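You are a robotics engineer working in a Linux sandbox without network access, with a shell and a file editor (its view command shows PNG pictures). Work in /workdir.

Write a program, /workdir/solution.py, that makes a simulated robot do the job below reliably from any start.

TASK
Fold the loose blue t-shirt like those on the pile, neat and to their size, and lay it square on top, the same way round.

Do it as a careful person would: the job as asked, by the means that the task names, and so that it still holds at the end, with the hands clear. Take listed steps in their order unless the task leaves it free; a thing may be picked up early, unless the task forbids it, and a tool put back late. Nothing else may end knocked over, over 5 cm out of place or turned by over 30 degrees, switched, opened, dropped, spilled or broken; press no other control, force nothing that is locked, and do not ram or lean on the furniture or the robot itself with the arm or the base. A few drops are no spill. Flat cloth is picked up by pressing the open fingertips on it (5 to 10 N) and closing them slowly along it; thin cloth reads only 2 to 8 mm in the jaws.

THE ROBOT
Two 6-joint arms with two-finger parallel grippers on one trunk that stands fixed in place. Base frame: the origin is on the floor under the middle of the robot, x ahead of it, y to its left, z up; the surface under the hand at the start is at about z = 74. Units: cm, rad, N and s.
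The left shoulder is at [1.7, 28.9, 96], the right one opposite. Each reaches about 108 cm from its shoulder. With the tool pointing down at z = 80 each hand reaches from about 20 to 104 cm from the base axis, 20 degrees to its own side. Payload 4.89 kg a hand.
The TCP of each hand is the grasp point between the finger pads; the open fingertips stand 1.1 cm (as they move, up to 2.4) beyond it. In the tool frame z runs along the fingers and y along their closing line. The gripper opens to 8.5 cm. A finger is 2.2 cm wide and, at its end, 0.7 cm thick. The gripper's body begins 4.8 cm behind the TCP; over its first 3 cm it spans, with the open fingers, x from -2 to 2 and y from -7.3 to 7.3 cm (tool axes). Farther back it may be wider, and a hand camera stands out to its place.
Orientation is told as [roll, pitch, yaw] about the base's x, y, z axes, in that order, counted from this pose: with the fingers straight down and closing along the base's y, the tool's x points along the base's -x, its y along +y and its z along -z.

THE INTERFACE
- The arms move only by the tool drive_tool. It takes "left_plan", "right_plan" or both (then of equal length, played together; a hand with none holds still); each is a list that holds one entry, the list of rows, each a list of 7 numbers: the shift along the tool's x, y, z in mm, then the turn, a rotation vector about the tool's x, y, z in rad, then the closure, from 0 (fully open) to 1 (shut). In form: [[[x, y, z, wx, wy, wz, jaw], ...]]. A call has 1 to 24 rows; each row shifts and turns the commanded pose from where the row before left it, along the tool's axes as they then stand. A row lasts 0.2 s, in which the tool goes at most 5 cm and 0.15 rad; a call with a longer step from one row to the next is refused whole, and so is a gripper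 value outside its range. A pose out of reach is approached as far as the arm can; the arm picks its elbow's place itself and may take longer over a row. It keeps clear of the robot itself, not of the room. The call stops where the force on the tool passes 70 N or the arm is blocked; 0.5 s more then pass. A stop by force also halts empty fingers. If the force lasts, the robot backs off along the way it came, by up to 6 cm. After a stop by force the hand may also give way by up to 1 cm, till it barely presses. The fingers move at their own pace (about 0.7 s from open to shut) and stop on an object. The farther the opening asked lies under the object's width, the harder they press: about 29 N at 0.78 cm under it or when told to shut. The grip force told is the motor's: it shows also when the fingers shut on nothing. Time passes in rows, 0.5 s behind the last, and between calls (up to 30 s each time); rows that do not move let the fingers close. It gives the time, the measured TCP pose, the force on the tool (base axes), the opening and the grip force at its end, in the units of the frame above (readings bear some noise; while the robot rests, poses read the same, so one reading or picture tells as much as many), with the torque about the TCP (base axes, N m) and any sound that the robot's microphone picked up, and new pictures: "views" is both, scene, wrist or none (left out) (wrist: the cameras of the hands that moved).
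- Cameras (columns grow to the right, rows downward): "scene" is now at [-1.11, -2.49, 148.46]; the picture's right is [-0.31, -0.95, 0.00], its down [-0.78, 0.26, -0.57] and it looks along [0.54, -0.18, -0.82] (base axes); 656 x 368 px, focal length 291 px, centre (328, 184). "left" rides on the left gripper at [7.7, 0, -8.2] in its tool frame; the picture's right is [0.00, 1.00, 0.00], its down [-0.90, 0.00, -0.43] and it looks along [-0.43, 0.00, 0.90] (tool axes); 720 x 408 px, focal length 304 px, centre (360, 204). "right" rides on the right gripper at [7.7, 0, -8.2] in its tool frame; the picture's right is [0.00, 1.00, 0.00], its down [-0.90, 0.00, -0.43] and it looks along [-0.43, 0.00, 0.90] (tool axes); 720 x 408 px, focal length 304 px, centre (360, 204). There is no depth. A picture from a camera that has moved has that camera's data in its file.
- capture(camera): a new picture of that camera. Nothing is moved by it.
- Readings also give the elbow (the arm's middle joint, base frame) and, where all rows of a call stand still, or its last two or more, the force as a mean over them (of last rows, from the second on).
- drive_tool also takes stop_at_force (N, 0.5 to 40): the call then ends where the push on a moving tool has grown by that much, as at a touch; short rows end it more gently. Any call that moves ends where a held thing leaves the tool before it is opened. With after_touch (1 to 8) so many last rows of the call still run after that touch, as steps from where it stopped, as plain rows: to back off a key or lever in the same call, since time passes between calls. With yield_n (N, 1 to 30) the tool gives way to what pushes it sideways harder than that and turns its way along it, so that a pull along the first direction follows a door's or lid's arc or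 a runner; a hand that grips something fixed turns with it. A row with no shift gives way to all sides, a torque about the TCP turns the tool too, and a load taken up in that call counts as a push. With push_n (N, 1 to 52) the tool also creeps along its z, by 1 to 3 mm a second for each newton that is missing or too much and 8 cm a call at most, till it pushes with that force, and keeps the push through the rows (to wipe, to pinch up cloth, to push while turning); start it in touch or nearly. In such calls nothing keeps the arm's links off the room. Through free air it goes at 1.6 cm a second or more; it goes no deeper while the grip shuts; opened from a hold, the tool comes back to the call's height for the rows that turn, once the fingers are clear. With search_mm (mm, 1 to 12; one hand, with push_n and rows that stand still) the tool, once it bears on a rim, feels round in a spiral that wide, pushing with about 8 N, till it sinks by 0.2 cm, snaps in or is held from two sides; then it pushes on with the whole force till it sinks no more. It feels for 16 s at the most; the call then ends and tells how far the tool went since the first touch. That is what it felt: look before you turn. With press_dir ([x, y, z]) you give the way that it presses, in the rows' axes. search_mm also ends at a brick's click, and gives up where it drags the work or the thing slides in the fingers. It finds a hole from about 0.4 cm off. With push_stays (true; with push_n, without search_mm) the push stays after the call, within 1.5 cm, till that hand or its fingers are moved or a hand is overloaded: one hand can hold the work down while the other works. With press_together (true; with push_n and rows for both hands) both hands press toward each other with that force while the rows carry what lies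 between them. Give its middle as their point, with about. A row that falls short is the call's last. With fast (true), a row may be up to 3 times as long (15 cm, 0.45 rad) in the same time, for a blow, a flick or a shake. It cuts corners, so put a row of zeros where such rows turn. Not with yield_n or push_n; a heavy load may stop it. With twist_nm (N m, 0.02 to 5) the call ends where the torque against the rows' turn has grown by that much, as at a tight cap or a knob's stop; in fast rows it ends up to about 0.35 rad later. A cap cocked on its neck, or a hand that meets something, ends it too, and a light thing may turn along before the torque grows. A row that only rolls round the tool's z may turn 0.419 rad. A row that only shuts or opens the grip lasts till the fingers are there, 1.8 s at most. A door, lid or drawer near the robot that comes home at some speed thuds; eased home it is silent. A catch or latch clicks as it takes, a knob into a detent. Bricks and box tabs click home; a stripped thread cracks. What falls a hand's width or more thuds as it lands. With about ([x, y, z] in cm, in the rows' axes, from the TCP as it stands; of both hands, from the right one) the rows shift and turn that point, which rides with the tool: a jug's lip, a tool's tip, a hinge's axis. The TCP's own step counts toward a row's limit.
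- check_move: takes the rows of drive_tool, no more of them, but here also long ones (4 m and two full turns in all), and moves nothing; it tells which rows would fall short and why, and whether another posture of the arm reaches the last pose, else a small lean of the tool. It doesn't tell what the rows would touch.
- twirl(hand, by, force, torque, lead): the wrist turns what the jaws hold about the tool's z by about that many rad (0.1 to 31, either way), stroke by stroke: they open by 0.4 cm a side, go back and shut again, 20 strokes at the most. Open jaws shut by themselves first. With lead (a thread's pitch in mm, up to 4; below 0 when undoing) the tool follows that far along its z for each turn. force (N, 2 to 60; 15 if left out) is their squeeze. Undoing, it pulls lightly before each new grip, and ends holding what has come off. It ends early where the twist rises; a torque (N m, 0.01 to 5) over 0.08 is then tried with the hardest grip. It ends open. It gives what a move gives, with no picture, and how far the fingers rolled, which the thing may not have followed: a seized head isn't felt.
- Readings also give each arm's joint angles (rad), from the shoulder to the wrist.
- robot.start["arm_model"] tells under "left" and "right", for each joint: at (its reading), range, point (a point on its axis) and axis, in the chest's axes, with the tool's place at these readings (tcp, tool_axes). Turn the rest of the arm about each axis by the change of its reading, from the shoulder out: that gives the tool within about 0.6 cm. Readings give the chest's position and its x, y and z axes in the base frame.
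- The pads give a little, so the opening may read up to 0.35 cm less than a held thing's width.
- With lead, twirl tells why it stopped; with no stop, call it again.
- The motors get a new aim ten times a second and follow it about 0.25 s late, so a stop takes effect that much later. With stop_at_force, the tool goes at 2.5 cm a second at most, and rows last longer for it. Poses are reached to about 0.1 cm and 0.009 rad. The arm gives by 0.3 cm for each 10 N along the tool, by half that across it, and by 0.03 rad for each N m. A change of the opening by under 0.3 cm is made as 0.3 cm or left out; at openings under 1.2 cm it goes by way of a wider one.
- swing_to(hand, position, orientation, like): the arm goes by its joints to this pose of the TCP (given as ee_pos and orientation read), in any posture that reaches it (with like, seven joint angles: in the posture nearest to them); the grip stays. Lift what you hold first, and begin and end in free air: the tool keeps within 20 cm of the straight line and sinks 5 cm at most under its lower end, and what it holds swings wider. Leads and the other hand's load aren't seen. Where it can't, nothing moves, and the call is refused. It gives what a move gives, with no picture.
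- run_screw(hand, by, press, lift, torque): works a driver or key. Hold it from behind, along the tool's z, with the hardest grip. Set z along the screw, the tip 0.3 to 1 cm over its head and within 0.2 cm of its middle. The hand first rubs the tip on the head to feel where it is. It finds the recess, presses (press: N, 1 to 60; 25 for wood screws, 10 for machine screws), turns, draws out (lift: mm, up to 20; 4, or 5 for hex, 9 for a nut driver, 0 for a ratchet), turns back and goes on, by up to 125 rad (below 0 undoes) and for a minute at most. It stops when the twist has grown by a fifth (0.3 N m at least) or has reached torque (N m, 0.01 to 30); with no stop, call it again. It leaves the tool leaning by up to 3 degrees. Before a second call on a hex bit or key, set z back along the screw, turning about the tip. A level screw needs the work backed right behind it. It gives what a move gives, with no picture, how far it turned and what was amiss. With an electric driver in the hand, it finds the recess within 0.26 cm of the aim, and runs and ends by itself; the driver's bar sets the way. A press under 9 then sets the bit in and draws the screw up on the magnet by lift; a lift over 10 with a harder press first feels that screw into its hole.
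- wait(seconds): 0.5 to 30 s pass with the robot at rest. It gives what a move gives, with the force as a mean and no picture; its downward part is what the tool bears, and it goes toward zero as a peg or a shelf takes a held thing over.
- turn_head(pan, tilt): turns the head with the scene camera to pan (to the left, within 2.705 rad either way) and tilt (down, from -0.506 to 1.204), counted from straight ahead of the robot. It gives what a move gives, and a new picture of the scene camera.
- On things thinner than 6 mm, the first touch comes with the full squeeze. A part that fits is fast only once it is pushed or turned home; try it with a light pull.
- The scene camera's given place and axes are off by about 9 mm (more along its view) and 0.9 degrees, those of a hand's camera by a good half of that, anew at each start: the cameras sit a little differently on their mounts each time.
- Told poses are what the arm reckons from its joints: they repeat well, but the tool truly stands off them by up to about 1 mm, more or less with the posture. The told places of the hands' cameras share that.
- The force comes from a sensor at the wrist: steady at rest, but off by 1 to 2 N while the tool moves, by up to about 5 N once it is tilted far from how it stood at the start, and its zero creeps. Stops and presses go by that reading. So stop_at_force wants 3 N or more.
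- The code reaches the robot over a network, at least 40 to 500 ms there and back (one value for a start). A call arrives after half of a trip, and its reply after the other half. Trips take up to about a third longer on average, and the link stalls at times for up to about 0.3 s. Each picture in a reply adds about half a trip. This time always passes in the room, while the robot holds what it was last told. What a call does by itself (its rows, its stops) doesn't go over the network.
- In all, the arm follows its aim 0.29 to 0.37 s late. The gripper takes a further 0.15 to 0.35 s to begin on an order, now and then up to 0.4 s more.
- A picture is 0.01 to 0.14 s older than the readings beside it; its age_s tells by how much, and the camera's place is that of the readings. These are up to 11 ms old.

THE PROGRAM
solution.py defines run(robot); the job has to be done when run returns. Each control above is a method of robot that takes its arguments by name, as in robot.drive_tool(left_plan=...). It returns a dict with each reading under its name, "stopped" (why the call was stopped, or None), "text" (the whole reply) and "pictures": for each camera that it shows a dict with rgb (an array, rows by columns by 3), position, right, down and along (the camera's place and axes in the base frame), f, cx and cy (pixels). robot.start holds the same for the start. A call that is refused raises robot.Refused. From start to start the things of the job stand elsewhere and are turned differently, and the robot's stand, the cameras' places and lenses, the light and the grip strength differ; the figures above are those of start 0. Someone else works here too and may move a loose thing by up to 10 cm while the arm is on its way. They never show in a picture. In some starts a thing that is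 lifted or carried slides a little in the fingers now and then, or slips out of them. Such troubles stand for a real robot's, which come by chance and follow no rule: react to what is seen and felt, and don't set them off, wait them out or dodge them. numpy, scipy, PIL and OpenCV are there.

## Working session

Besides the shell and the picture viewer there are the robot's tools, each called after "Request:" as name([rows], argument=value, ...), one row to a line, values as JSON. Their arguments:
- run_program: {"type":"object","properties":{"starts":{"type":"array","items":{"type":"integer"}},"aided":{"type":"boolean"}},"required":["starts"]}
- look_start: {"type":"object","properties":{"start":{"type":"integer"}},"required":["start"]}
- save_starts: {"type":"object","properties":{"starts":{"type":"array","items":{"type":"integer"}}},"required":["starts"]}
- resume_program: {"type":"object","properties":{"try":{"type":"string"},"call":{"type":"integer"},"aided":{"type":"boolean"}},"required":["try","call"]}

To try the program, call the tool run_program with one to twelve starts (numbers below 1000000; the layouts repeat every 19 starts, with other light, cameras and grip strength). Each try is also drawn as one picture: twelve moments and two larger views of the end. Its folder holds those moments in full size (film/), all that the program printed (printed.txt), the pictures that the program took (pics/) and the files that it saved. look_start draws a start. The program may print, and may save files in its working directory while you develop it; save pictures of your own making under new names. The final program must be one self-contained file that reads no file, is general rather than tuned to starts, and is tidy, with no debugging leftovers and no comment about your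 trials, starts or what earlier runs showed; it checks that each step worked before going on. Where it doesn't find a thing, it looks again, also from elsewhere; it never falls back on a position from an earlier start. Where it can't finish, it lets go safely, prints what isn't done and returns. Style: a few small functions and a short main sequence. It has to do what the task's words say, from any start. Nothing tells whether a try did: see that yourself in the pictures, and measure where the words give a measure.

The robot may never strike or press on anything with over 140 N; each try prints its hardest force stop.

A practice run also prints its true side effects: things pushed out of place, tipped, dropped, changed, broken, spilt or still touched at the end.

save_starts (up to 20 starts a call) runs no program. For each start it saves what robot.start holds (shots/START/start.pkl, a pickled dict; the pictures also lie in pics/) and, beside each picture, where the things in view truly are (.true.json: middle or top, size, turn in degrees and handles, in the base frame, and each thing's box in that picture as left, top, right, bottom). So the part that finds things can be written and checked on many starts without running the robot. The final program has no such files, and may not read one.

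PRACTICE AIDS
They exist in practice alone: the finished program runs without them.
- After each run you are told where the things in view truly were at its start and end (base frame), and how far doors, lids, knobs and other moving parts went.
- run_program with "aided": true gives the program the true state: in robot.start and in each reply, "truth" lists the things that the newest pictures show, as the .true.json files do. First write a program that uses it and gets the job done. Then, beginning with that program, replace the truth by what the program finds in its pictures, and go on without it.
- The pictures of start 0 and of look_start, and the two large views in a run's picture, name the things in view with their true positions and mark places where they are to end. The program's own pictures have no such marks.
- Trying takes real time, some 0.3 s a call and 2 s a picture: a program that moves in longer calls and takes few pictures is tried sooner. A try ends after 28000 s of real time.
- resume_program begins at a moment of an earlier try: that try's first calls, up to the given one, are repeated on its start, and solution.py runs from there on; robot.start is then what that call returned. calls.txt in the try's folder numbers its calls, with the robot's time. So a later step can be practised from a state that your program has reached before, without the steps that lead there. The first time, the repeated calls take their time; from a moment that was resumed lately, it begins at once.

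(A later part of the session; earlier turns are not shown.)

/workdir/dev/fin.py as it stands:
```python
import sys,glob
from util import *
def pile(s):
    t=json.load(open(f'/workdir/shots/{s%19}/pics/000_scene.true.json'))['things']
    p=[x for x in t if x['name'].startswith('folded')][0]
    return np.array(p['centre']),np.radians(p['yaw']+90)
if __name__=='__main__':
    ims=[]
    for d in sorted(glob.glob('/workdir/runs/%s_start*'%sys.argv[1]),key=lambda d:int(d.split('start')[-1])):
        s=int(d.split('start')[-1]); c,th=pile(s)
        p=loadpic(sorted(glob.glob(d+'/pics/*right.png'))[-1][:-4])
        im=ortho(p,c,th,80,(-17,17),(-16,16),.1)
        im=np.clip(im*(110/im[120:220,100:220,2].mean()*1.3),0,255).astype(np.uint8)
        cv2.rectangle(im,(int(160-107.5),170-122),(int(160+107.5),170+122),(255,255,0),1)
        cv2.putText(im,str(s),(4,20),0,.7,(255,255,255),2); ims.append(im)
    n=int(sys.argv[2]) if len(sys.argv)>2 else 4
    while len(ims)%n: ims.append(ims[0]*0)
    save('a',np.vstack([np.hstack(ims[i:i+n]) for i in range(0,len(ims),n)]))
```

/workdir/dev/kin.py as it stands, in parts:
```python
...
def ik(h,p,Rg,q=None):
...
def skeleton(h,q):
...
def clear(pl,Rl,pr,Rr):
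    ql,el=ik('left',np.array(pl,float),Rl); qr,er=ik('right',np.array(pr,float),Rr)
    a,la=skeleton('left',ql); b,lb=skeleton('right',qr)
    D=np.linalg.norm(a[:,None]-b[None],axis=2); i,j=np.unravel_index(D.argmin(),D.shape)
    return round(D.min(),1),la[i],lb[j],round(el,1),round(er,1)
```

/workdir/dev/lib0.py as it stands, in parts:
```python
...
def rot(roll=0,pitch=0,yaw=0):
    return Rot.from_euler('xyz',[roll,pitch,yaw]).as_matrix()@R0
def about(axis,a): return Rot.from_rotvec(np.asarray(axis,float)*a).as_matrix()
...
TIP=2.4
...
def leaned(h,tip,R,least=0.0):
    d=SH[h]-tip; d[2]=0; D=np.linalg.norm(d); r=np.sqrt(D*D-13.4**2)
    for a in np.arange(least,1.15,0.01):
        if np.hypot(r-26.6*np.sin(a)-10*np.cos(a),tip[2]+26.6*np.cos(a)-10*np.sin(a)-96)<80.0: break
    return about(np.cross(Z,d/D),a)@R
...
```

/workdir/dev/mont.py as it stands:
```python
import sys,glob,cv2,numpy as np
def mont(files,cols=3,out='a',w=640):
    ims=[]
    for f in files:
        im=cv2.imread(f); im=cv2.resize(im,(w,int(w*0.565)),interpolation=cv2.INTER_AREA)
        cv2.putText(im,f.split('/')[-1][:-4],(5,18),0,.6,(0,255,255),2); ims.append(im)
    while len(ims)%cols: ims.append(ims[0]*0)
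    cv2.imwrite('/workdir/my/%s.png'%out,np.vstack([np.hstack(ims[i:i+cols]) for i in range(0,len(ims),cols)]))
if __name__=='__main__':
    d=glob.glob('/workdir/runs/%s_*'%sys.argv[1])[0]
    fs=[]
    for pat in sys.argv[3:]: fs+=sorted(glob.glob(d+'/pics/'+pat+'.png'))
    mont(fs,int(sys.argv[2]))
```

View /workdir/my/a.png

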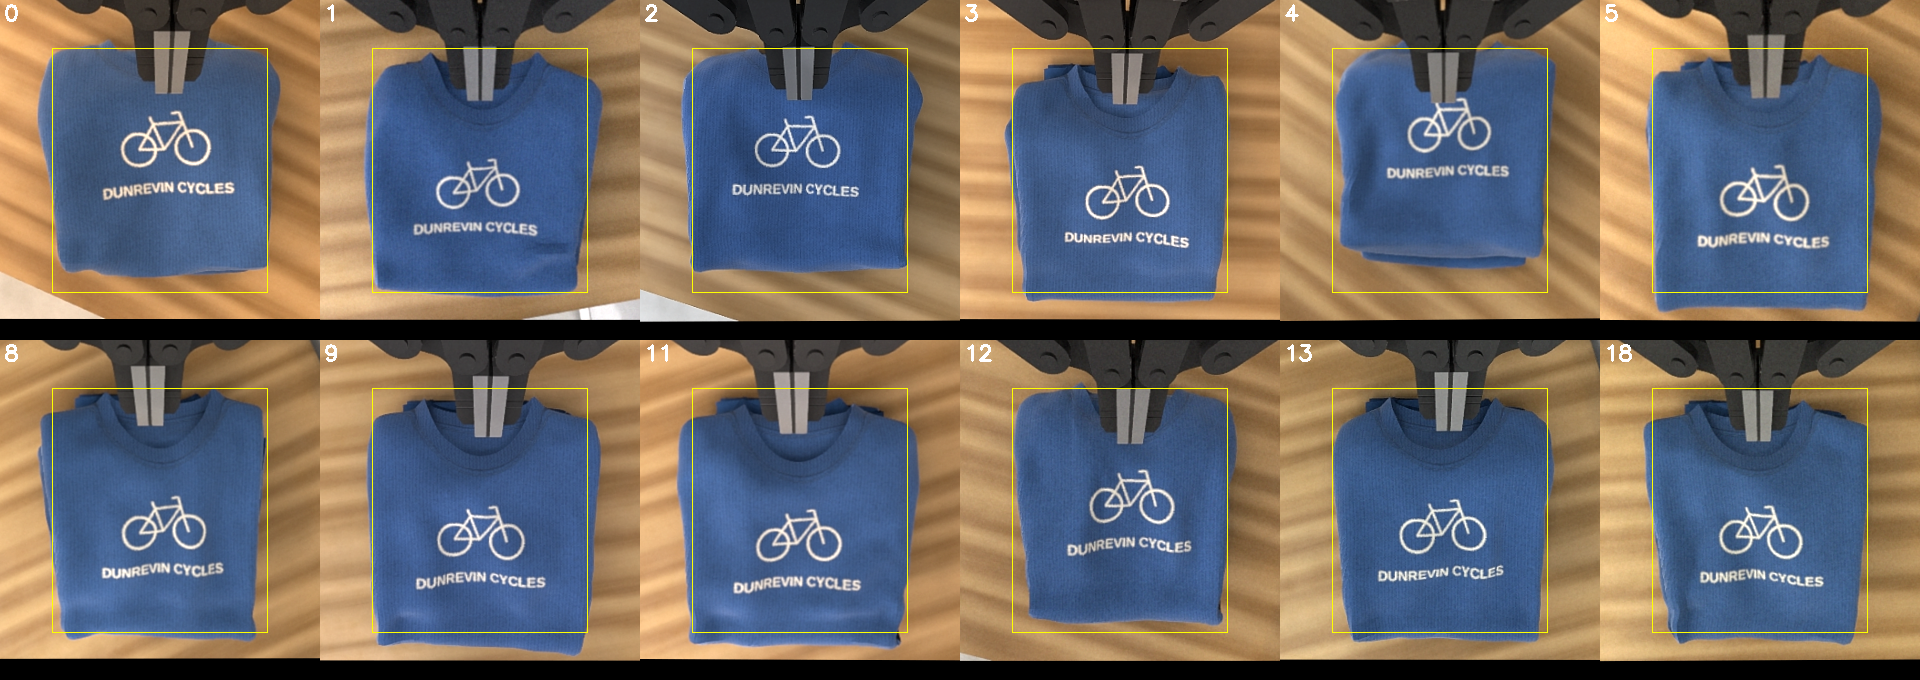

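View /workdir/start0/pics/000_scene.png

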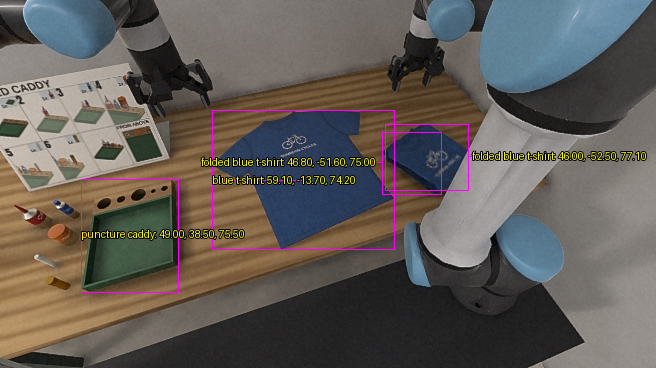

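```bash
cd /workdir/dev && cat > lay.py <<'EOF'
import sys,json,pickle
from lib0 import *
from kin import *
from fin import pile
for s in range(19):
    st=pickle.load(open(f'/workdir/shots/{s}/start.pkl','rb'))
    pc,th=pile(s); u=np.array([np.cos(th),np.sin(th),0]); v=np.cross(Z,u)
    out=[]
    for al,ar in [(0,0),(0.3,0.2),(0.4,0.3),(0.5,0.4)]:
        res=[]
        for du,z in [(2,90),(-10.3,79.3),(-12.3,88)]:
            c=pc+u*du
            tl=np.r_[(c+v*8)[:2],z]; tr=np.r_[(c-v*8)[:2],z]
            Rl=leaned('left',tl,rot(0,0,th-np.pi/2),al); Rr=about(u,ar)@rot(0,0,th+np.pi/2)
            pl=tl-Rl[:,2]*TIP; pr=tr-Rr[:,2]*TIP
            r=clear(pl,Rl,pr,Rr); q,_=ik('right',pr,Rr)
            res.append((r[0],r[1][:2]+'/'+r[2][:2],max(r[3:]),round(q[3],2),round(q[6],2)))
        m=min(res); out.append('%4.1f %s e%.1f q4 %.2f q7 %.2f'%(m[0],m[1],max(r[2] for r in res),max(r[3] for r in res),min(r[4] for r in res)))
    print('%2d'%s,pc[:2],'%3d'%np.degrees(th),' | '.join(out),np.array(st['left_ee_pos']).round(),np.array(st['right_ee_pos']).round())
EOF
python lay.py
```

```text
 0 [ 46.  -52.5]  24  9.4 w1/up e0.0 q4 2.40 q7 -2.96 |  7.8 w1/up e0.0 q4 2.26 q7 -2.98 |  7.6 w1/up e0.0 q4 2.19 q7 -3.00 |  7.8 w2/up e0.0 q4 2.12 q7 -3.01 [ 55.  12. 107.] [ 56. -46.  98.]
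 1 [ 41.  -47.1] -10 10.4 w2/w1 e0.0 q4 2.76 q7 -2.45 | 10.1 w2/up e0.0 q4 2.70 q7 -2.61 | 10.3 w2/up e0.0 q4 2.66 q7 -2.67 | 10.7 w2/up e0.0 q4 2.62 q7 -2.73 [ 72.  32. 102.] [ 53. -27. 100.]
 2 [ 42.1 -43.6]  18  7.4 w2/w1 e0.0 q4 2.63 q7 -2.80 |  8.7 ca/up e0.0 q4 2.52 q7 -2.86 |  9.0 ca/up e0.0 q4 2.46 q7 -2.89 |  8.8 to/up e0.0 q4 2.40 q7 -2.92 [ 66.  22. 105.] [ 64. -34.  98.]
 3 [ 52.7 -49.4]   1 12.0 w2/w1 e0.0 q4 2.42 q7 -2.37 | 17.3 w1/up e0.0 q4 2.34 q7 -2.48 | 17.2 w1/up e0.0 q4 2.30 q7 -2.53 | 17.4 w2/up e0.0 q4 2.25 q7 -2.58 [69. 19. 99.] [ 59. -36. 103.]
 4 [ 49.3 -45.3]  32  7.9 w2/w1 e0.0 q4 2.36 q7 -2.89 | 12.0 w1/up e0.0 q4 2.23 q7 -2.92 | 12.0 w1/up e0.0 q4 2.16 q7 -2.94 | 12.1 w2/up e0.0 q4 2.09 q7 -2.96 [68. 23. 98.] [ 56. -25.  99.]
 5 [ 50.5 -39.5]  25  8.8 w2/w1 e0.0 q4 2.42 q7 -2.63 | 16.6 w2/up e0.0 q4 2.31 q7 -2.70 | 16.6 w2/up e0.0 q4 2.26 q7 -2.74 | 16.7 w2/up e0.0 q4 2.20 q7 -2.77 [55. 36. 99.] [ 61. -17. 108.]
 6 [ 44.1 -47.2]  -9 11.4 w2/w1 e0.0 q4 2.69 q7 -2.35 | 13.3 w2/up e0.0 q4 2.63 q7 -2.51 | 13.4 w2/up e0.0 q4 2.60 q7 -2.57 | 13.5 to/up e0.0 q4 2.56 q7 -2.64 [ 62.  26. 103.] [ 56. -27. 105.]
 7 [ 43.2 -47. ]  -4 10.2 w2/w1 e0.0 q4 2.69 q7 -2.48 | 11.7 w2/up e0.0 q4 2.61 q7 -2.61 | 11.8 w2/up e0.0 q4 2.57 q7 -2.66 | 11.7 to/up e0.0 q4 2.53 q7 -2.72 [ 65.  18. 107.] [ 66. -30. 105.]
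 8 [ 52.6 -43.3] -26 16.0 w2/w2 e0.0 q4 2.56 q7 -1.64 | 19.1 to/to e0.0 q4 2.60 q7 -1.83 | 20.4 to/to e0.0 q4 2.61 q7 -1.93 | 21.6 to/to e0.0 q4 2.61 q7 -2.03 [ 52.  20. 107.] [ 52. -22. 100.]
 9 [ 52.8 -40.9] -10 14.9 w2/w2 e0.0 q4 2.52 q7 -1.94 | 19.5 to/to e0.0 q4 2.51 q7 -2.11 | 21.0 to/to e0.0 q4 2.50 q7 -2.19 | 22.4 to/to e0.0 q4 2.48 q7 -2.27 [ 52.  29. 104.] [ 54. -16. 102.]
10 [ 41.2 -40.5]   0 10.5 w2/w1 e0.0 q4 2.77 q7 -2.44 | 11.4 to/up e0.0 q4 2.71 q7 -2.60 | 11.5 to/up e0.0 q4 2.67 q7 -2.67 | 11.9 to/up e0.0 q4 2.63 q7 -2.73 [ 61.  19. 102.] [ 69. -34. 102.]
11 [ 59.4 -35.8] -20 16.0 to/to e0.0 q4 2.38 q7 -1.52 | 19.1 to/to e0.0 q4 2.43 q7 -1.65 | 20.4 to/to e0.0 q4 2.45 q7 -1.73 | 21.6 to/to e0.0 q4 2.47 q7 -1.81 [ 69.  37. 106.] [ 56. -19. 101.]
12 [ 48.4 -60.1]  14  9.2 w1/up e0.0 q4 2.29 q7 -2.86 |  8.6 w1/up e0.0 q4 2.15 q7 -2.89 |  8.3 w1/up e0.0 q4 2.08 q7 -2.91 |  8.2 w1/up e0.0 q4 2.01 q7 -2.93 [ 63.   7. 100.] [ 56. -34.  99.]
13 [ 49.  -50.9] -17 13.5 w2/w2 e0.0 q4 2.57 q7 -2.13 | 17.4 w1/up e0.0 q4 2.54 q7 -2.29 | 17.3 w2/up e0.0 q4 2.51 q7 -2.36 | 17.6 w2/up e0.0 q4 2.49 q7 -2.44 [ 69.  28. 101.] [ 69. -39.  99.]
14 [ 58.3 -40.6]   5 13.2 w2/w2 e0.0 q4 2.32 q7 -2.17 | 19.8 to/to e0.0 q4 2.27 q7 -2.29 | 21.4 to/to e0.0 q4 2.24 q7 -2.35 | 22.8 to/to e0.0 q4 2.20 q7 -2.41 [ 69.  39. 102.] [ 54. -14. 103.]
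15 [ 38.7 -48.5]   2  7.2 w1/up e0.0 q4 2.74 q7 -2.78 |  5.7 w2/up e0.0 q4 2.63 q7 -2.86 |  6.1 to/up e0.0 q4 2.58 q7 -2.89 |  6.1 to/up e0.0 q4 2.53 q7 -2.92 [ 53.  18. 105.] [ 70. -39. 102.]
16 [ 40.  -46.2]   3  8.2 w2/w1 e0.0 q4 2.73 q7 -2.70 |  7.9 w2/up e0.0 q4 2.64 q7 -2.79 |  7.7 to/up e0.0 q4 2.59 q7 -2.83 |  7.7 to/up e0.0 q4 2.54 q7 -2.87 [ 64.  24. 107.] [ 58. -24. 103.]
17 [ 45.3 -53.2]  12 10.3 w1/up e0.0 q4 2.48 q7 -2.80 |  8.2 w1/up e0.0 q4 2.35 q7 -2.85 |  8.5 w2/up e0.0 q4 2.29 q7 -2.88 |  8.8 w2/up e0.0 q4 2.23 q7 -2.90 [ 68.  33. 104.] [ 54. -30. 105.]
18 [ 47.3 -50.4]  -6 11.1 w2/w1 e0.0 q4 2.57 q7 -2.39 | 13.9 w1/up e0.0 q4 2.50 q7 -2.51 | 14.1 w2/up e0.0 q4 2.46 q7 -2.57 | 14.5 w2/up e0.0 q4 2.42 q7 -2.62 [58. 26. 98.] [ 63. -32. 102.]
```

```bash
cd /workdir/dev && ls ../runs/007_start13/pics | grep png | tr '\n' ' ' && python - <<'EOF'
from mont import mont
import glob
fs=[]
for s in (13,0,8):
    d=f'/workdir/runs/007_start{s}/pics/'
    r=sorted(glob.glob(d+'*right.png')); l=sorted(glob.glob(d+'*left.png'))
    fs+=[r[1],r[2],l[2]]
mont(fs,3,w=560)
EOF
```

```text
000_left.png 000_right.png 000_scene.png 007_scene.png 014_scene.png 015_left.png 015_right.png 019_scene.png 020_scene.png 021_scene.png 022_scene.png 025_left.png 025_right.png 025_scene.png 026_scene.png 027_left.png 027_right.png 028_scene.png 030_right.png 
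```

View /workdir/my/a.png

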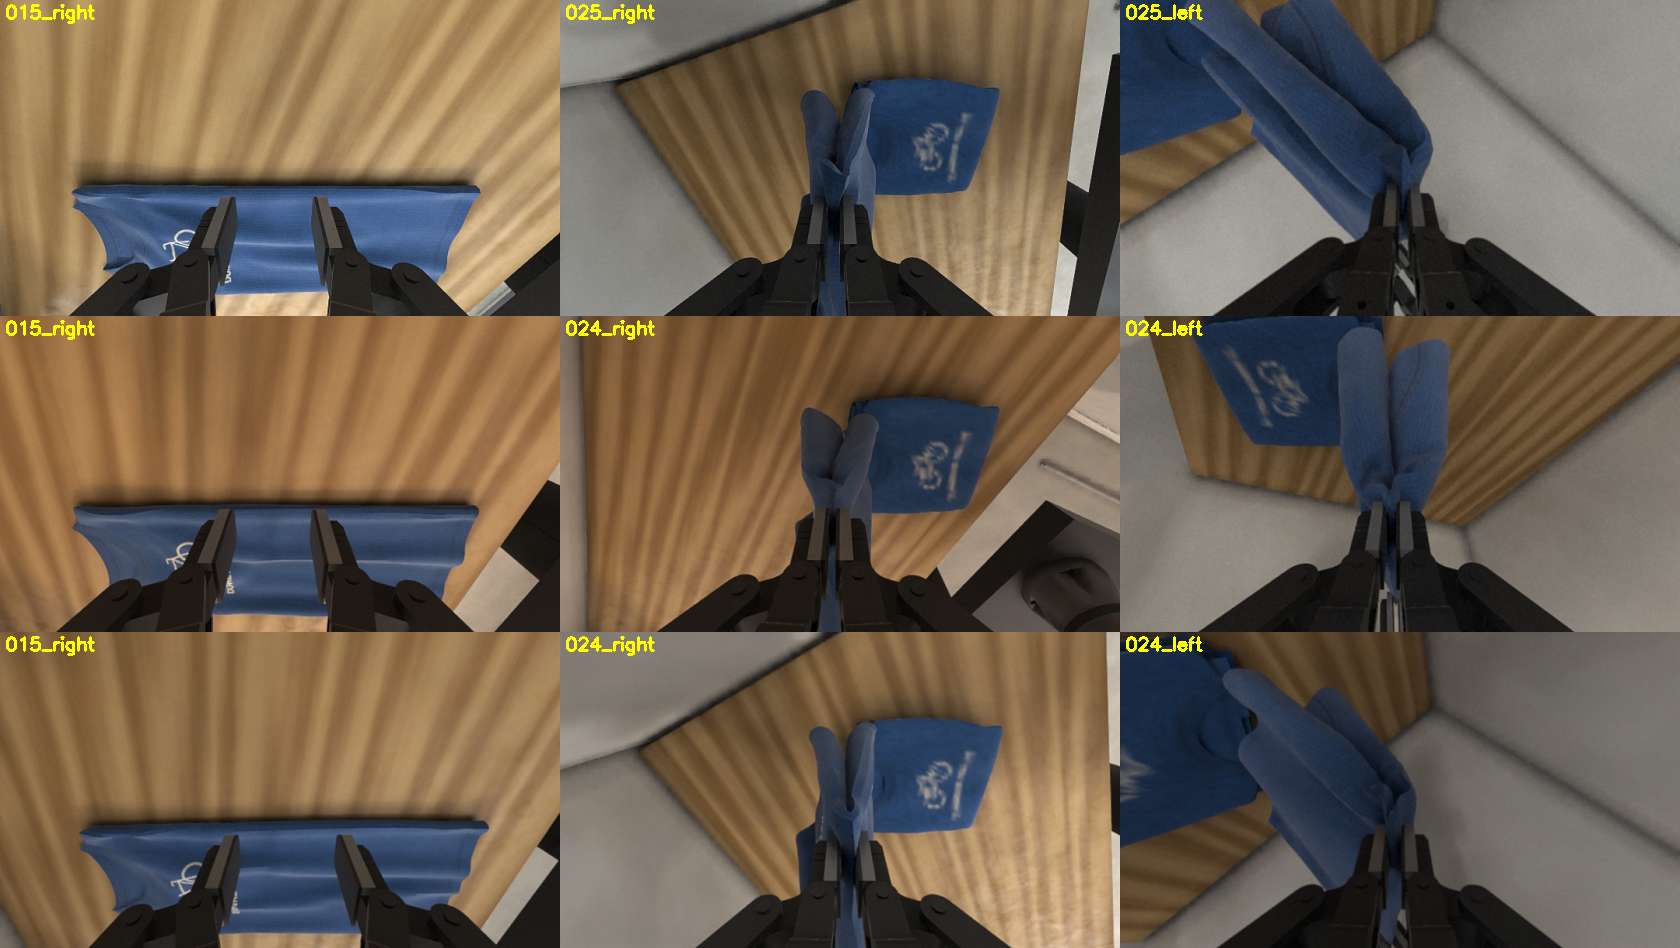

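```bash
cd /workdir/dev && cat > lay2.py <<'EOF'
import sys,json,pickle,itertools
from lib0 import *
from kin import *
from fin import pile
for s in (15,0,12,1,2):
    pc,th=pile(s); u=np.array([np.cos(th),np.sin(th),0]); v=np.cross(Z,u)
    c=pc+u*-10.3; z=79.5
    tl=np.r_[(c+v*8)[:2],z]; tr=np.r_[(c-v*8)[:2],z]
    def sk(h,t,a,b):
        R=Rot.from_rotvec(v*a-u*b).as_matrix()@rot(0,0,th+(-1 if h=='left' else 1)*np.pi/2)   # a: top toward +u, b: top toward +v
        q,e=ik(h,t-R[:,2]*TIP,R); return skeleton(h,q),q,e
    if s==15:
        for h,t in (('left',tl),('right',tr)):
            (a,l),q,e=sk(h,t,0,0); print(h,q,[(l[i],a[i].round().tolist()) for i in range(0,73,12)])
    L={(a,b):sk('left',tl,a,b) for a in (-0.3,0,0.2,0.4,0.6) for b in (0,0.3,0.6,0.9)}
    Rr={(a,b):sk('right',tr,a,b) for a in (-0.6,-0.3,0,0.3) for b in (0.2,0,-0.3,-0.6)}
    res=[]
    for kl,((a,la),ql,el) in L.items():
        for kr,((b,lb),qr,er) in Rr.items():
            D=np.linalg.norm(a[:,None]-b[None],axis=2); i,j=np.unravel_index(D.argmin(),D.shape)
            if max(el,er)<0.1: res.append((round(D.min(),1),kl,kr,la[i],lb[j],round(qr[3],2),round(qr[6],2)))
    print('layout',s)
    for amax in (0,0.2,0.4,0.6):
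        for bmax in (0.3,0.6,0.9):
            print('  ',max(r for r in res if r[1][0]<=amax and r[1][1]<=bmax and r[2][0]<=amax and r[5]<2.74))
EOF
python lay2.py; grep -h '>' ../runs/007_start*/log.txt | sort | uniq -c | sort -rn | head -20
```

```text
left [ 1.15  1.06  0.    0.79  1.85  1.57 -0.38] [('upper', [-7.0, 36.0, 96.0]), ('elbow', [8.0, 2.0, 117.0]), ('fore', [20.0, 8.0, 117.0]), ('w1', [36.0, -27.0, 106.0]), ('w2', [24.0, -32.0, 106.0]), ('tool', [28.0, -41.0, 106.0]), ('cam', [28.0, -33.0, 90.0])]
right [-1.1  -0.24  0.    2.73  2.49  1.57 -2.7 ] [('upper', [18.0, -36.0, 96.0]), ('elbow', [14.0, -26.0, 137.0]), ('fore', [2.0, -33.0, 137.0]), ('w1', [13.0, -54.0, 106.0]), ('w2', [24.0, -48.0, 106.0]), ('tool', [29.0, -57.0, 106.0]), ('cam', [29.0, -65.0, 90.0])]
layout 15
   (np.float64(9.7), (0, 0.3), (0, 0), 'tool', 'upper', np.float64(2.73), np.float64(-2.7))
   (np.float64(11.1), (0, 0.6), (0, -0.6), 'tool', 'upper', np.float64(2.42), np.float64(-2.92))
   (np.float64(14.1), (0, 0.9), (0, -0.6), 'tool', 'upper', np.float64(2.42), np.float64(-2.92))
   (np.float64(12.9), (0.2, 0.3), (0, 0), 'tool', 'upper', np.float64(2.73), np.float64(-2.7))
   (np.float64(13.5), (0.2, 0.6), (0, 0), 'tool', 'upper', np.float64(2.73), np.float64(-2.7))
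   (np.float64(15.5), (0.2, 0.9), (0, -0.6), 'tool', 'upper', np.float64(2.42), np.float64(-2.92))
   (np.float64(17.8), (0.4, 0.3), (0.3, 0), 'tool', 'upper', np.float64(2.55), np.float64(-2.44))
   (np.float64(18.7), (0.4, 0.6), (0.3, 0.2), 'tool', 'upper', np.float64(2.63), np.float64(-2.33))
   (np.float64(19.3), (0.4, 0.9), (0.3, 0.2), 'tool', 'upper', np.float64(2.63), np.float64(-2.33))
   (np.float64(18.6), (0.6, 0.3), (0.3, -0.3), 'tool', 'upper', np.float64(2.42), np.float64(-2.57))
   (np.float64(19.7), (0.6, 0.6), (0.3, 0), 'tool', 'upper', np.float64(2.55), np.float64(-2.44))
   (np.float64(21.0), (0.6, 0.9), (0.3, 0.2), 'tool', 'tool', np.float64(2.63), np.float64(-2.33))
layout 0
   (np.float64(8.8), (0, 0.3), (0, 0.2), 'tool', 'w1', np.float64(2.53), np.float64(-2.87))
   (np.float64(8.8), (0, 0.3), (0, 0.2), 'tool', 'w1', np.float64(2.53), np.float64(-2.87))
   (np.float64(8.8), (0, 0.3), (0, 0.2), 'tool', 'w1', np.float64(2.53), np.float64(-2.87))
   (np.float64(13.2), (0.2, 0.3), (0, 0), 'w1', 'upper', np.float64(2.4), np.float64(-2.9))
   (np.float64(13.2), (0.2, 0.3), (0, 0), 'w1', 'upper', np.float64(2.4), np.float64(-2.9))
   (np.float64(13.3), (0.2, 0.9), (0, 0.2), 'tool', 'upper', np.float64(2.53), np.float64(-2.87))
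   (np.float64(17.7), (0.4, 0.3), (0, 0), 'w1', 'upper', np.float64(2.4), np.float64(-2.9))
   (np.float64(18.1), (0.4, 0.6), (0.3, 0), 'w1', 'upper', np.float64(2.27), np.float64(-2.7))
   (np.float64(19.0), (0.4, 0.9), (0.3, 0.2), 'w2', 'upper', np.float64(2.39), np.float64(-2.67))
   (np.float64(21.0), (0.6, 0.3), (0.3, -0.6), 'cam', 'upper', np.float64(1.87), np.float64(-2.8))
   (np.float64(21.8), (0.6, 0.6), (0.3, -0.3), 'cam', 'upper', np.float64(2.07), np.float64(-2.75))
   (np.float64(22.3), (0.6, 0.9), (0.3, 0), 'tool', 'upper', np.float64(2.27), np.float64(-2.7))
layout 12
     10     > stops so far: 1
      2     > left hand out of reach, approached as far as the arm can: row 4 (row 4: the arm would meet the other arm; short by 1.2 cm and 0.0 rad)
      1     > stopped in row 8 (left hand): the arm was blocked (arm near the other arm); the commanded pose is now the measured one
      1     > stopped in row 4 (left hand): the arm was blocked (arm near the other arm); the commanded pose is now the measured one
      1     > stopped in row 3 (left hand): the arm was blocked (arm near the other arm); the commanded pose is now the measured one
      1     > right hand out of reach, approached as far as the arm can: row 7 (row 7: the arm would meet the other arm; short by 0.7 cm and 0.0 rad)
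      1     > right hand out of reach, approached as far as the arm can: row 3 (row 3: the arm would meet the other arm; short by 1.0 cm and 0.0 rad)
      1     > right hand out of reach, approached as far as the arm can: row 10 (row 10: the arm would meet the robot's body; short by 1.0 cm and 0.0 rad)
      1     > left hand out of reach, approached as far as the arm can: row 7 (row 7: the arm would meet the other arm; short by 1.2 cm and 0.017 rad)
      1     > left hand out of reach, approached as far as the arm can: row 6 (row 6: the arm would meet the other arm; short by 1.3 cm and 0.0 rad)
      1     > left hand out of reach, approached as far as the arm can: row 4 (row 4: the arm would meet the other arm; short by 1.1 cm and 0.0 rad)
      1     > left hand out of reach, approached as far as the arm can: row 4 (row 4: the arm would meet the other arm; short by 1.0 cm and 0.0 rad)
      1     > left hand out of reach, approached as far as the arm can: row 3 (row 3: the arm would meet the other arm; short by 1.0 cm and 0.0 rad)
      1     > left hand out of reach, approached as far as the arm can: row 3 (row 3: the arm would meet the other arm; short by 0.7 cm and 0.0 rad)
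      1     > left hand out of reach, approached as far as the arm can: row 10 (row 10: the arm would meet the other arm; short by 1.1 cm and 0.0 rad)
      1     > left hand out of reach, approached as far as the arm can: row 10 (row 10: the arm would meet the other arm; short by 0.8 cm and 0.0 rad)Traceback (most recent call last):
  File "/workdir/dev/lay2.py", line 25, in <module>
    print('  ',max(r for r in res if r[1][0]<=amax and r[1][1]<=bmax and r[2][0]<=amax and r[5]<2.74))
               ~~~^^^^^^^^^^^^^^^^^^^^^^^^^^^^^^^^^^^^^^^^^^^^^^^^^^^^^^^^^^^^^^^^^^^^^^^^^^^^^^^^^^^
ValueError: max() iterable argument is empty
```

```bash
cd /workdir/dev && python - <<'EOF'
import pickle,numpy as np
np.set_printoptions(precision=2,suppress=True,linewidth=200)
for s in (0,5,12):
    st=pickle.load(open(f'/workdir/shots/{s}/start.pkl','rb'))
    if s==0: print(list(st)); print(list(st['pictures']['left']))
    print({k:st[k] for k in st if 'chest' in k}, np.array(st['arm_model']['left']['point'])[:2].tolist(), np.array(st['arm_model']['right']['point'])[:2].tolist())
EOF
cat ../runs/007_start1/calls.txt | tail -5 | cut -c1-200
```

```text
['stopped', 'text', 't', 'left_ee_pos', 'left_orientation', 'left_contact_force', 'left_ft_torque', 'left_gripper_width', 'left_finger_force', 'left_joint angles', 'left_elbow', 'right_ee_pos', 'right_orientation', 'right_contact_force', 'right_ft_torque', 'right_gripper_width', 'right_finger_force', 'right_joint angles', 'right_elbow', 'chest position', 'chest axes', 'head pan, tilt', 'pictures', 'arm_model']
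['position', 'right', 'down', 'along', 'f', 'cx', 'cy', 'age_s', 'rgb']
{'chest position': [0.0, -0.01, 96.0], 'chest axes': [[1.0, 0.0004, 0.0], [-0.0004, 1.0, 0.0], [0.0, 0.0, 1.0]]} [[6.0, 42.0, 0.0], [1.75, 28.87, 0.0]] [[6.0, -42.0, 0.0], [10.62, -29.0, 0.0]]
{'chest position': [-0.01, 0.02, 96.0], 'chest axes': [[1.0, 0.0, 0.0], [0.0, 1.0, 0.0], [0.0, 0.0, 1.0]]} [[6.0, 42.0, 0.0], [8.16, 28.37, 0.0]] [[6.0, -42.0, 0.0], [3.23, -28.48, 0.0]]
{'chest position': [0.0, -0.01, 95.99], 'chest axes': [[1.0, 0.0004, 0.0], [-0.0004, 1.0, 0.0], [0.0, 0.0, 1.0]]} [[6.0, 42.0, 0.0], [1.31, 29.02, 0.0]] [[6.0, -42.0, 0.0], [7.6, -28.29, 0.0]]
20 80.8 s drive_tool
21 83.9 s drive_tool
22 86.4 s drive_tool
23 90.2 s drive_tool
24 94.3 s drive_tool
```

Request:
save_starts(starts=[100,101,102,103,104,105,106,107,108,109,110,111,112,113,114,115,116,117,118,119])

```text
shots/100: start.pkl, pics/000_scene.true.json, pics/000_right.true.json, pics/000_left.true.json
shots/101: start.pkl, pics/000_scene.true.json, pics/000_right.true.json, pics/000_left.true.json
shots/102: start.pkl, pics/000_scene.true.json, pics/000_right.true.json, pics/000_left.true.json
shots/103: start.pkl, pics/000_scene.true.json, pics/000_right.true.json, pics/000_left.true.json
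shots/104: start.pkl, pics/000_scene.true.json, pics/000_right.true.json, pics/000_left.true.json
shots/105: start.pkl, pics/000_scene.true.json, pics/000_right.true.json, pics/000_left.true.json
shots/106: start.pkl, pics/000_scene.true.json, pics/000_right.true.json, pics/000_left.true.json
shots/107: start.pkl, pics/000_scene.true.json, pics/000_right.true.json, pics/000_left.true.json
shots/108: start.pkl, pics/000_scene.true.json, pics/000_right.true.json, pics/000_left.true.json
shots/109: start.pkl, pics/000_scene.true.json, pics/000_right.true.json, pics/000_left.true.json
shots/110: start.pkl, pics/000_scene.true.json, pics/000_right.true.json, pics/000_left.true.json
shots/111: start.pkl, pics/000_scene.true.json, pics/000_right.true.json, pics/000_left.true.json
shots/112: start.pkl, pics/000_scene.true.json, pics/000_right.true.json, pics/000_left.true.json
shots/113: start.pkl, pics/000_scene.true.json, pics/000_right.true.json, pics/000_left.true.json
shots/114: start.pkl, pics/000_scene.true.json, pics/000_right.true.json, pics/000_left.true.json
shots/115: start.pkl, pics/000_scene.true.json, pics/000_right.true.json, pics/000_left.true.json
shots/116: start.pkl, pics/000_scene.true.json, pics/000_right.true.json, pics/000_left.true.json
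shots/117: start.pkl, pics/000_scene.true.json, pics/000_right.true.json, pics/000_left.true.json
shots/118: start.pkl, pics/000_scene.true.json, pics/000_right.true.json, pics/000_left.true.json
shots/119: start.pkl, pics/000_scene.true.json, pics/000_right.true.json, pics/000_left.true.json
```

```bash
cd /workdir/dev && python - <<'EOF'
import pickle,numpy as np,json,cv2,glob
np.set_printoptions(precision=2,suppress=True,linewidth=200)
# do layouts really repeat; colour statistics
ims=[]
for s in list(range(19))+list(range(100,120)):
    st=pickle.load(open(f'/workdir/shots/{s}/start.pkl','rb'))
    t=json.load(open(f'/workdir/shots/{s}/pics/000_scene.true.json'))['things']
    t0=json.load(open(f'/workdir/shots/{s%19}/pics/000_scene.true.json'))['things']
    same=[x['centre'] for x in t if 'shirt' in x['name']]==[x['centre'] for x in t0 if 'shirt' in x['name']]
    o=[]
    for h in ('left','right'):
        rgb=cv2.GaussianBlur(st['pictures'][h]['rgb'],(0,0),1).astype(float)
        r=(rgb[...,2]-rgb[...,0])/(rgb[...,2]+rgb[...,0]+10)
        g=r[375:405,[*range(170,230),*range(490,550)]]
        o.append('%s f%3d blue %.2f..%.2f wood %.2f..%.2f grey med %.2f'%(h[0],st['pictures'][h]['f'],*(np.percentile(r[r>.15],[5,50]) if (r>.15).sum()>500 else (0,0)),*np.percentile(r[r<-.18],[50,95]),np.median(r[abs(r)<.17])))
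        if s>=100 and h=='right':
            m=np.full(rgb.shape,128,np.uint8); m[r>.18]=(255,0,0); m[r<-.2]=(0,160,255)
            ims.append(np.hstack([cv2.resize(st['pictures'][h]['rgb'][...,::-1],(240,136)),cv2.resize(m,(240,136))]))
    if s>=100: print(s,same,*o)
cv2.imwrite('/workdir/my/a.png',np.vstack([np.hstack(ims[i:i+4]) for i in range(0,20,4)]))
EOF
```

```text
100 True l f303 blue 0.29..0.34 wood -0.29..-0.26 grey med -0.04 r f303 blue 0.31..0.37 wood -0.29..-0.24 grey med -0.02
101 True l f303 blue 0.31..0.36 wood -0.29..-0.24 grey med -0.04 r f303 blue 0.28..0.35 wood -0.30..-0.26 grey med -0.04
102 True l f303 blue 0.28..0.33 wood -0.30..-0.26 grey med -0.05 r f303 blue 0.29..0.34 wood -0.31..-0.26 grey med -0.06
103 True l f303 blue 0.29..0.35 wood -0.28..-0.24 grey med -0.03 r f303 blue 0.29..0.35 wood -0.29..-0.26 grey med -0.04
104 True l f303 blue 0.26..0.32 wood -0.31..-0.27 grey med -0.03 r f303 blue 0.27..0.34 wood -0.29..-0.24 grey med -0.04
105 True l f303 blue 0.32..0.37 wood -0.26..-0.22 grey med -0.01 r f303 blue 0.28..0.34 wood -0.32..-0.29 grey med -0.06
106 True l f303 blue 0.35..0.40 wood -0.24..-0.21 grey med 0.01 r f303 blue 0.29..0.37 wood -0.28..-0.24 grey med -0.02
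107 False l f303 blue 0.28..0.33 wood -0.31..-0.27 grey med -0.05 r f303 blue 0.28..0.33 wood -0.32..-0.29 grey med -0.06
108 True l f303 blue 0.28..0.33 wood -0.31..-0.22 grey med -0.06 r f303 blue 0.25..0.30 wood -0.36..-0.30 grey med -0.10
109 True l f303 blue 0.26..0.32 wood -0.30..-0.26 grey med -0.01 r f303 blue 0.26..0.33 wood -0.33..-0.28 grey med -0.06
110 True l f303 blue 0.30..0.35 wood -0.27..-0.22 grey med -0.00 r f303 blue 0.31..0.37 wood -0.27..-0.22 grey med -0.01
111 True l f303 blue 0.35..0.40 wood -0.24..-0.19 grey med 0.00 r f303 blue 0.35..0.40 wood -0.25..-0.21 grey med 0.02
112 True l f303 blue 0.31..0.36 wood -0.29..-0.24 grey med -0.04 r f303 blue 0.33..0.38 wood -0.28..-0.24 grey med -0.01
113 False l f303 blue 0.29..0.34 wood -0.31..-0.26 grey med -0.06 r f303 blue 0.26..0.33 wood -0.32..-0.29 grey med -0.06
114 True l f303 blue 0.29..0.35 wood -0.28..-0.24 grey med -0.02 r f303 blue 0.29..0.36 wood -0.30..-0.24 grey med -0.04
115 False l f303 blue 0.30..0.34 wood -0.29..-0.25 grey med -0.05 r f303 blue 0.28..0.34 wood -0.31..-0.28 grey med -0.05
116 True l f303 blue 0.26..0.31 wood -0.31..-0.27 grey med -0.07 r f303 blue 0.21..0.26 wood -0.37..-0.34 grey med -0.12
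117 True l f303 blue 0.31..0.36 wood -0.27..-0.23 grey med -0.02 r f303 blue 0.29..0.36 wood -0.28..-0.22 grey med -0.03
118 True l f303 blue 0.33..0.38 wood -0.26..-0.22 grey med -0.01 r f303 blue 0.28..0.35 wood -0.30..-0.26 grey med -0.04
119 True l f303 blue 0.26..0.30 wood -0.34..-0.29 grey med -0.09 r f303 blue 0.25..0.31 wood -0.34..-0.30 grey med -0.08
```

View /workdir/my/a.png

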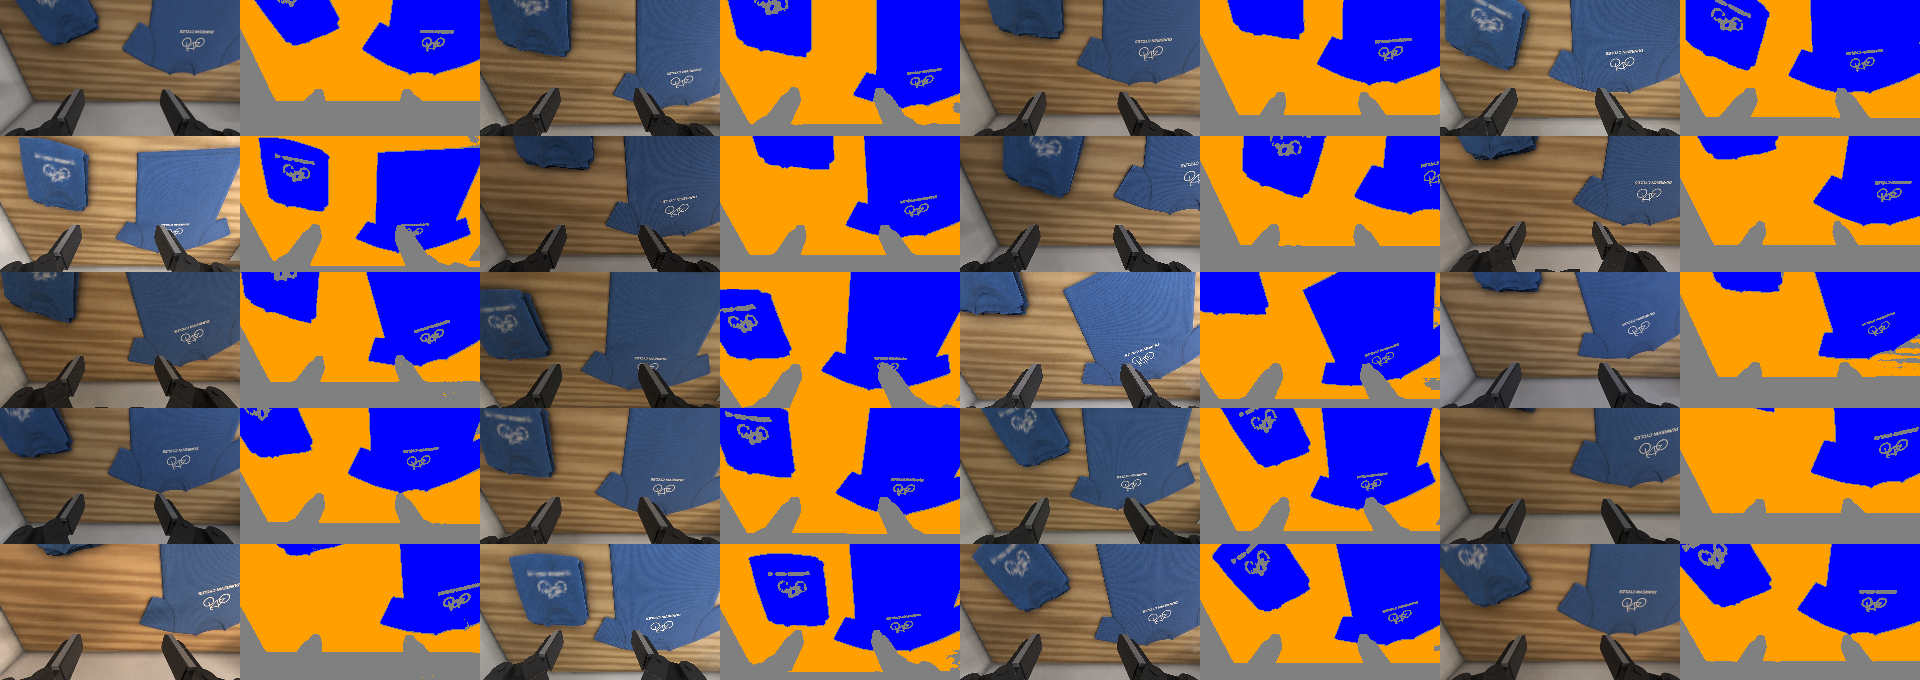

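```bash
cd /workdir/dev && python - <<'EOF'
import json
for s in (107,113,115):
    for k in (s,s%19):
        t=json.load(open(f'/workdir/shots/{k}/pics/000_scene.true.json'))['things']
        print(k,[(x['name'][:6],x['centre'],x.get('yaw')) for x in t if 'shirt' in x['name']])
EOF
```

```text
107 [('blue t', [64.0, -8.1, 74.2], None), ('folded', [48.3, -60.2, 77.1], -76.0), ('folded', [49.4, -58.9, 75.0], -78.0)]
12 [('blue t', [64.0, -8.1, 74.2], None), ('folded', [48.4, -60.1, 77.1], -76.0), ('folded', [49.4, -58.9, 75.0], -78.0)]
113 [('blue t', [56.8, 2.5, 74.2], None), ('folded', [47.3, -50.4, 77.1], -96.0), ('folded', [48.2, -50.7, 75.0], -99.0)]
18 [('blue t', [56.8, 2.5, 74.2], None), ('folded', [47.3, -50.4, 77.1], -96.0), ('folded', [48.3, -50.7, 75.0], -99.0)]
115 [('blue t', [56.3, -4.0, 74.2], None), ('folded', [41.1, -47.0, 77.1], -100.0), ('folded', [42.0, -47.5, 75.0], -103.0)]
1 [('blue t', [56.3, -4.0, 74.2], None), ('folded', [41.0, -47.1, 77.1], -100.0), ('folded', [42.0, -47.5, 75.0], -103.0)]
```

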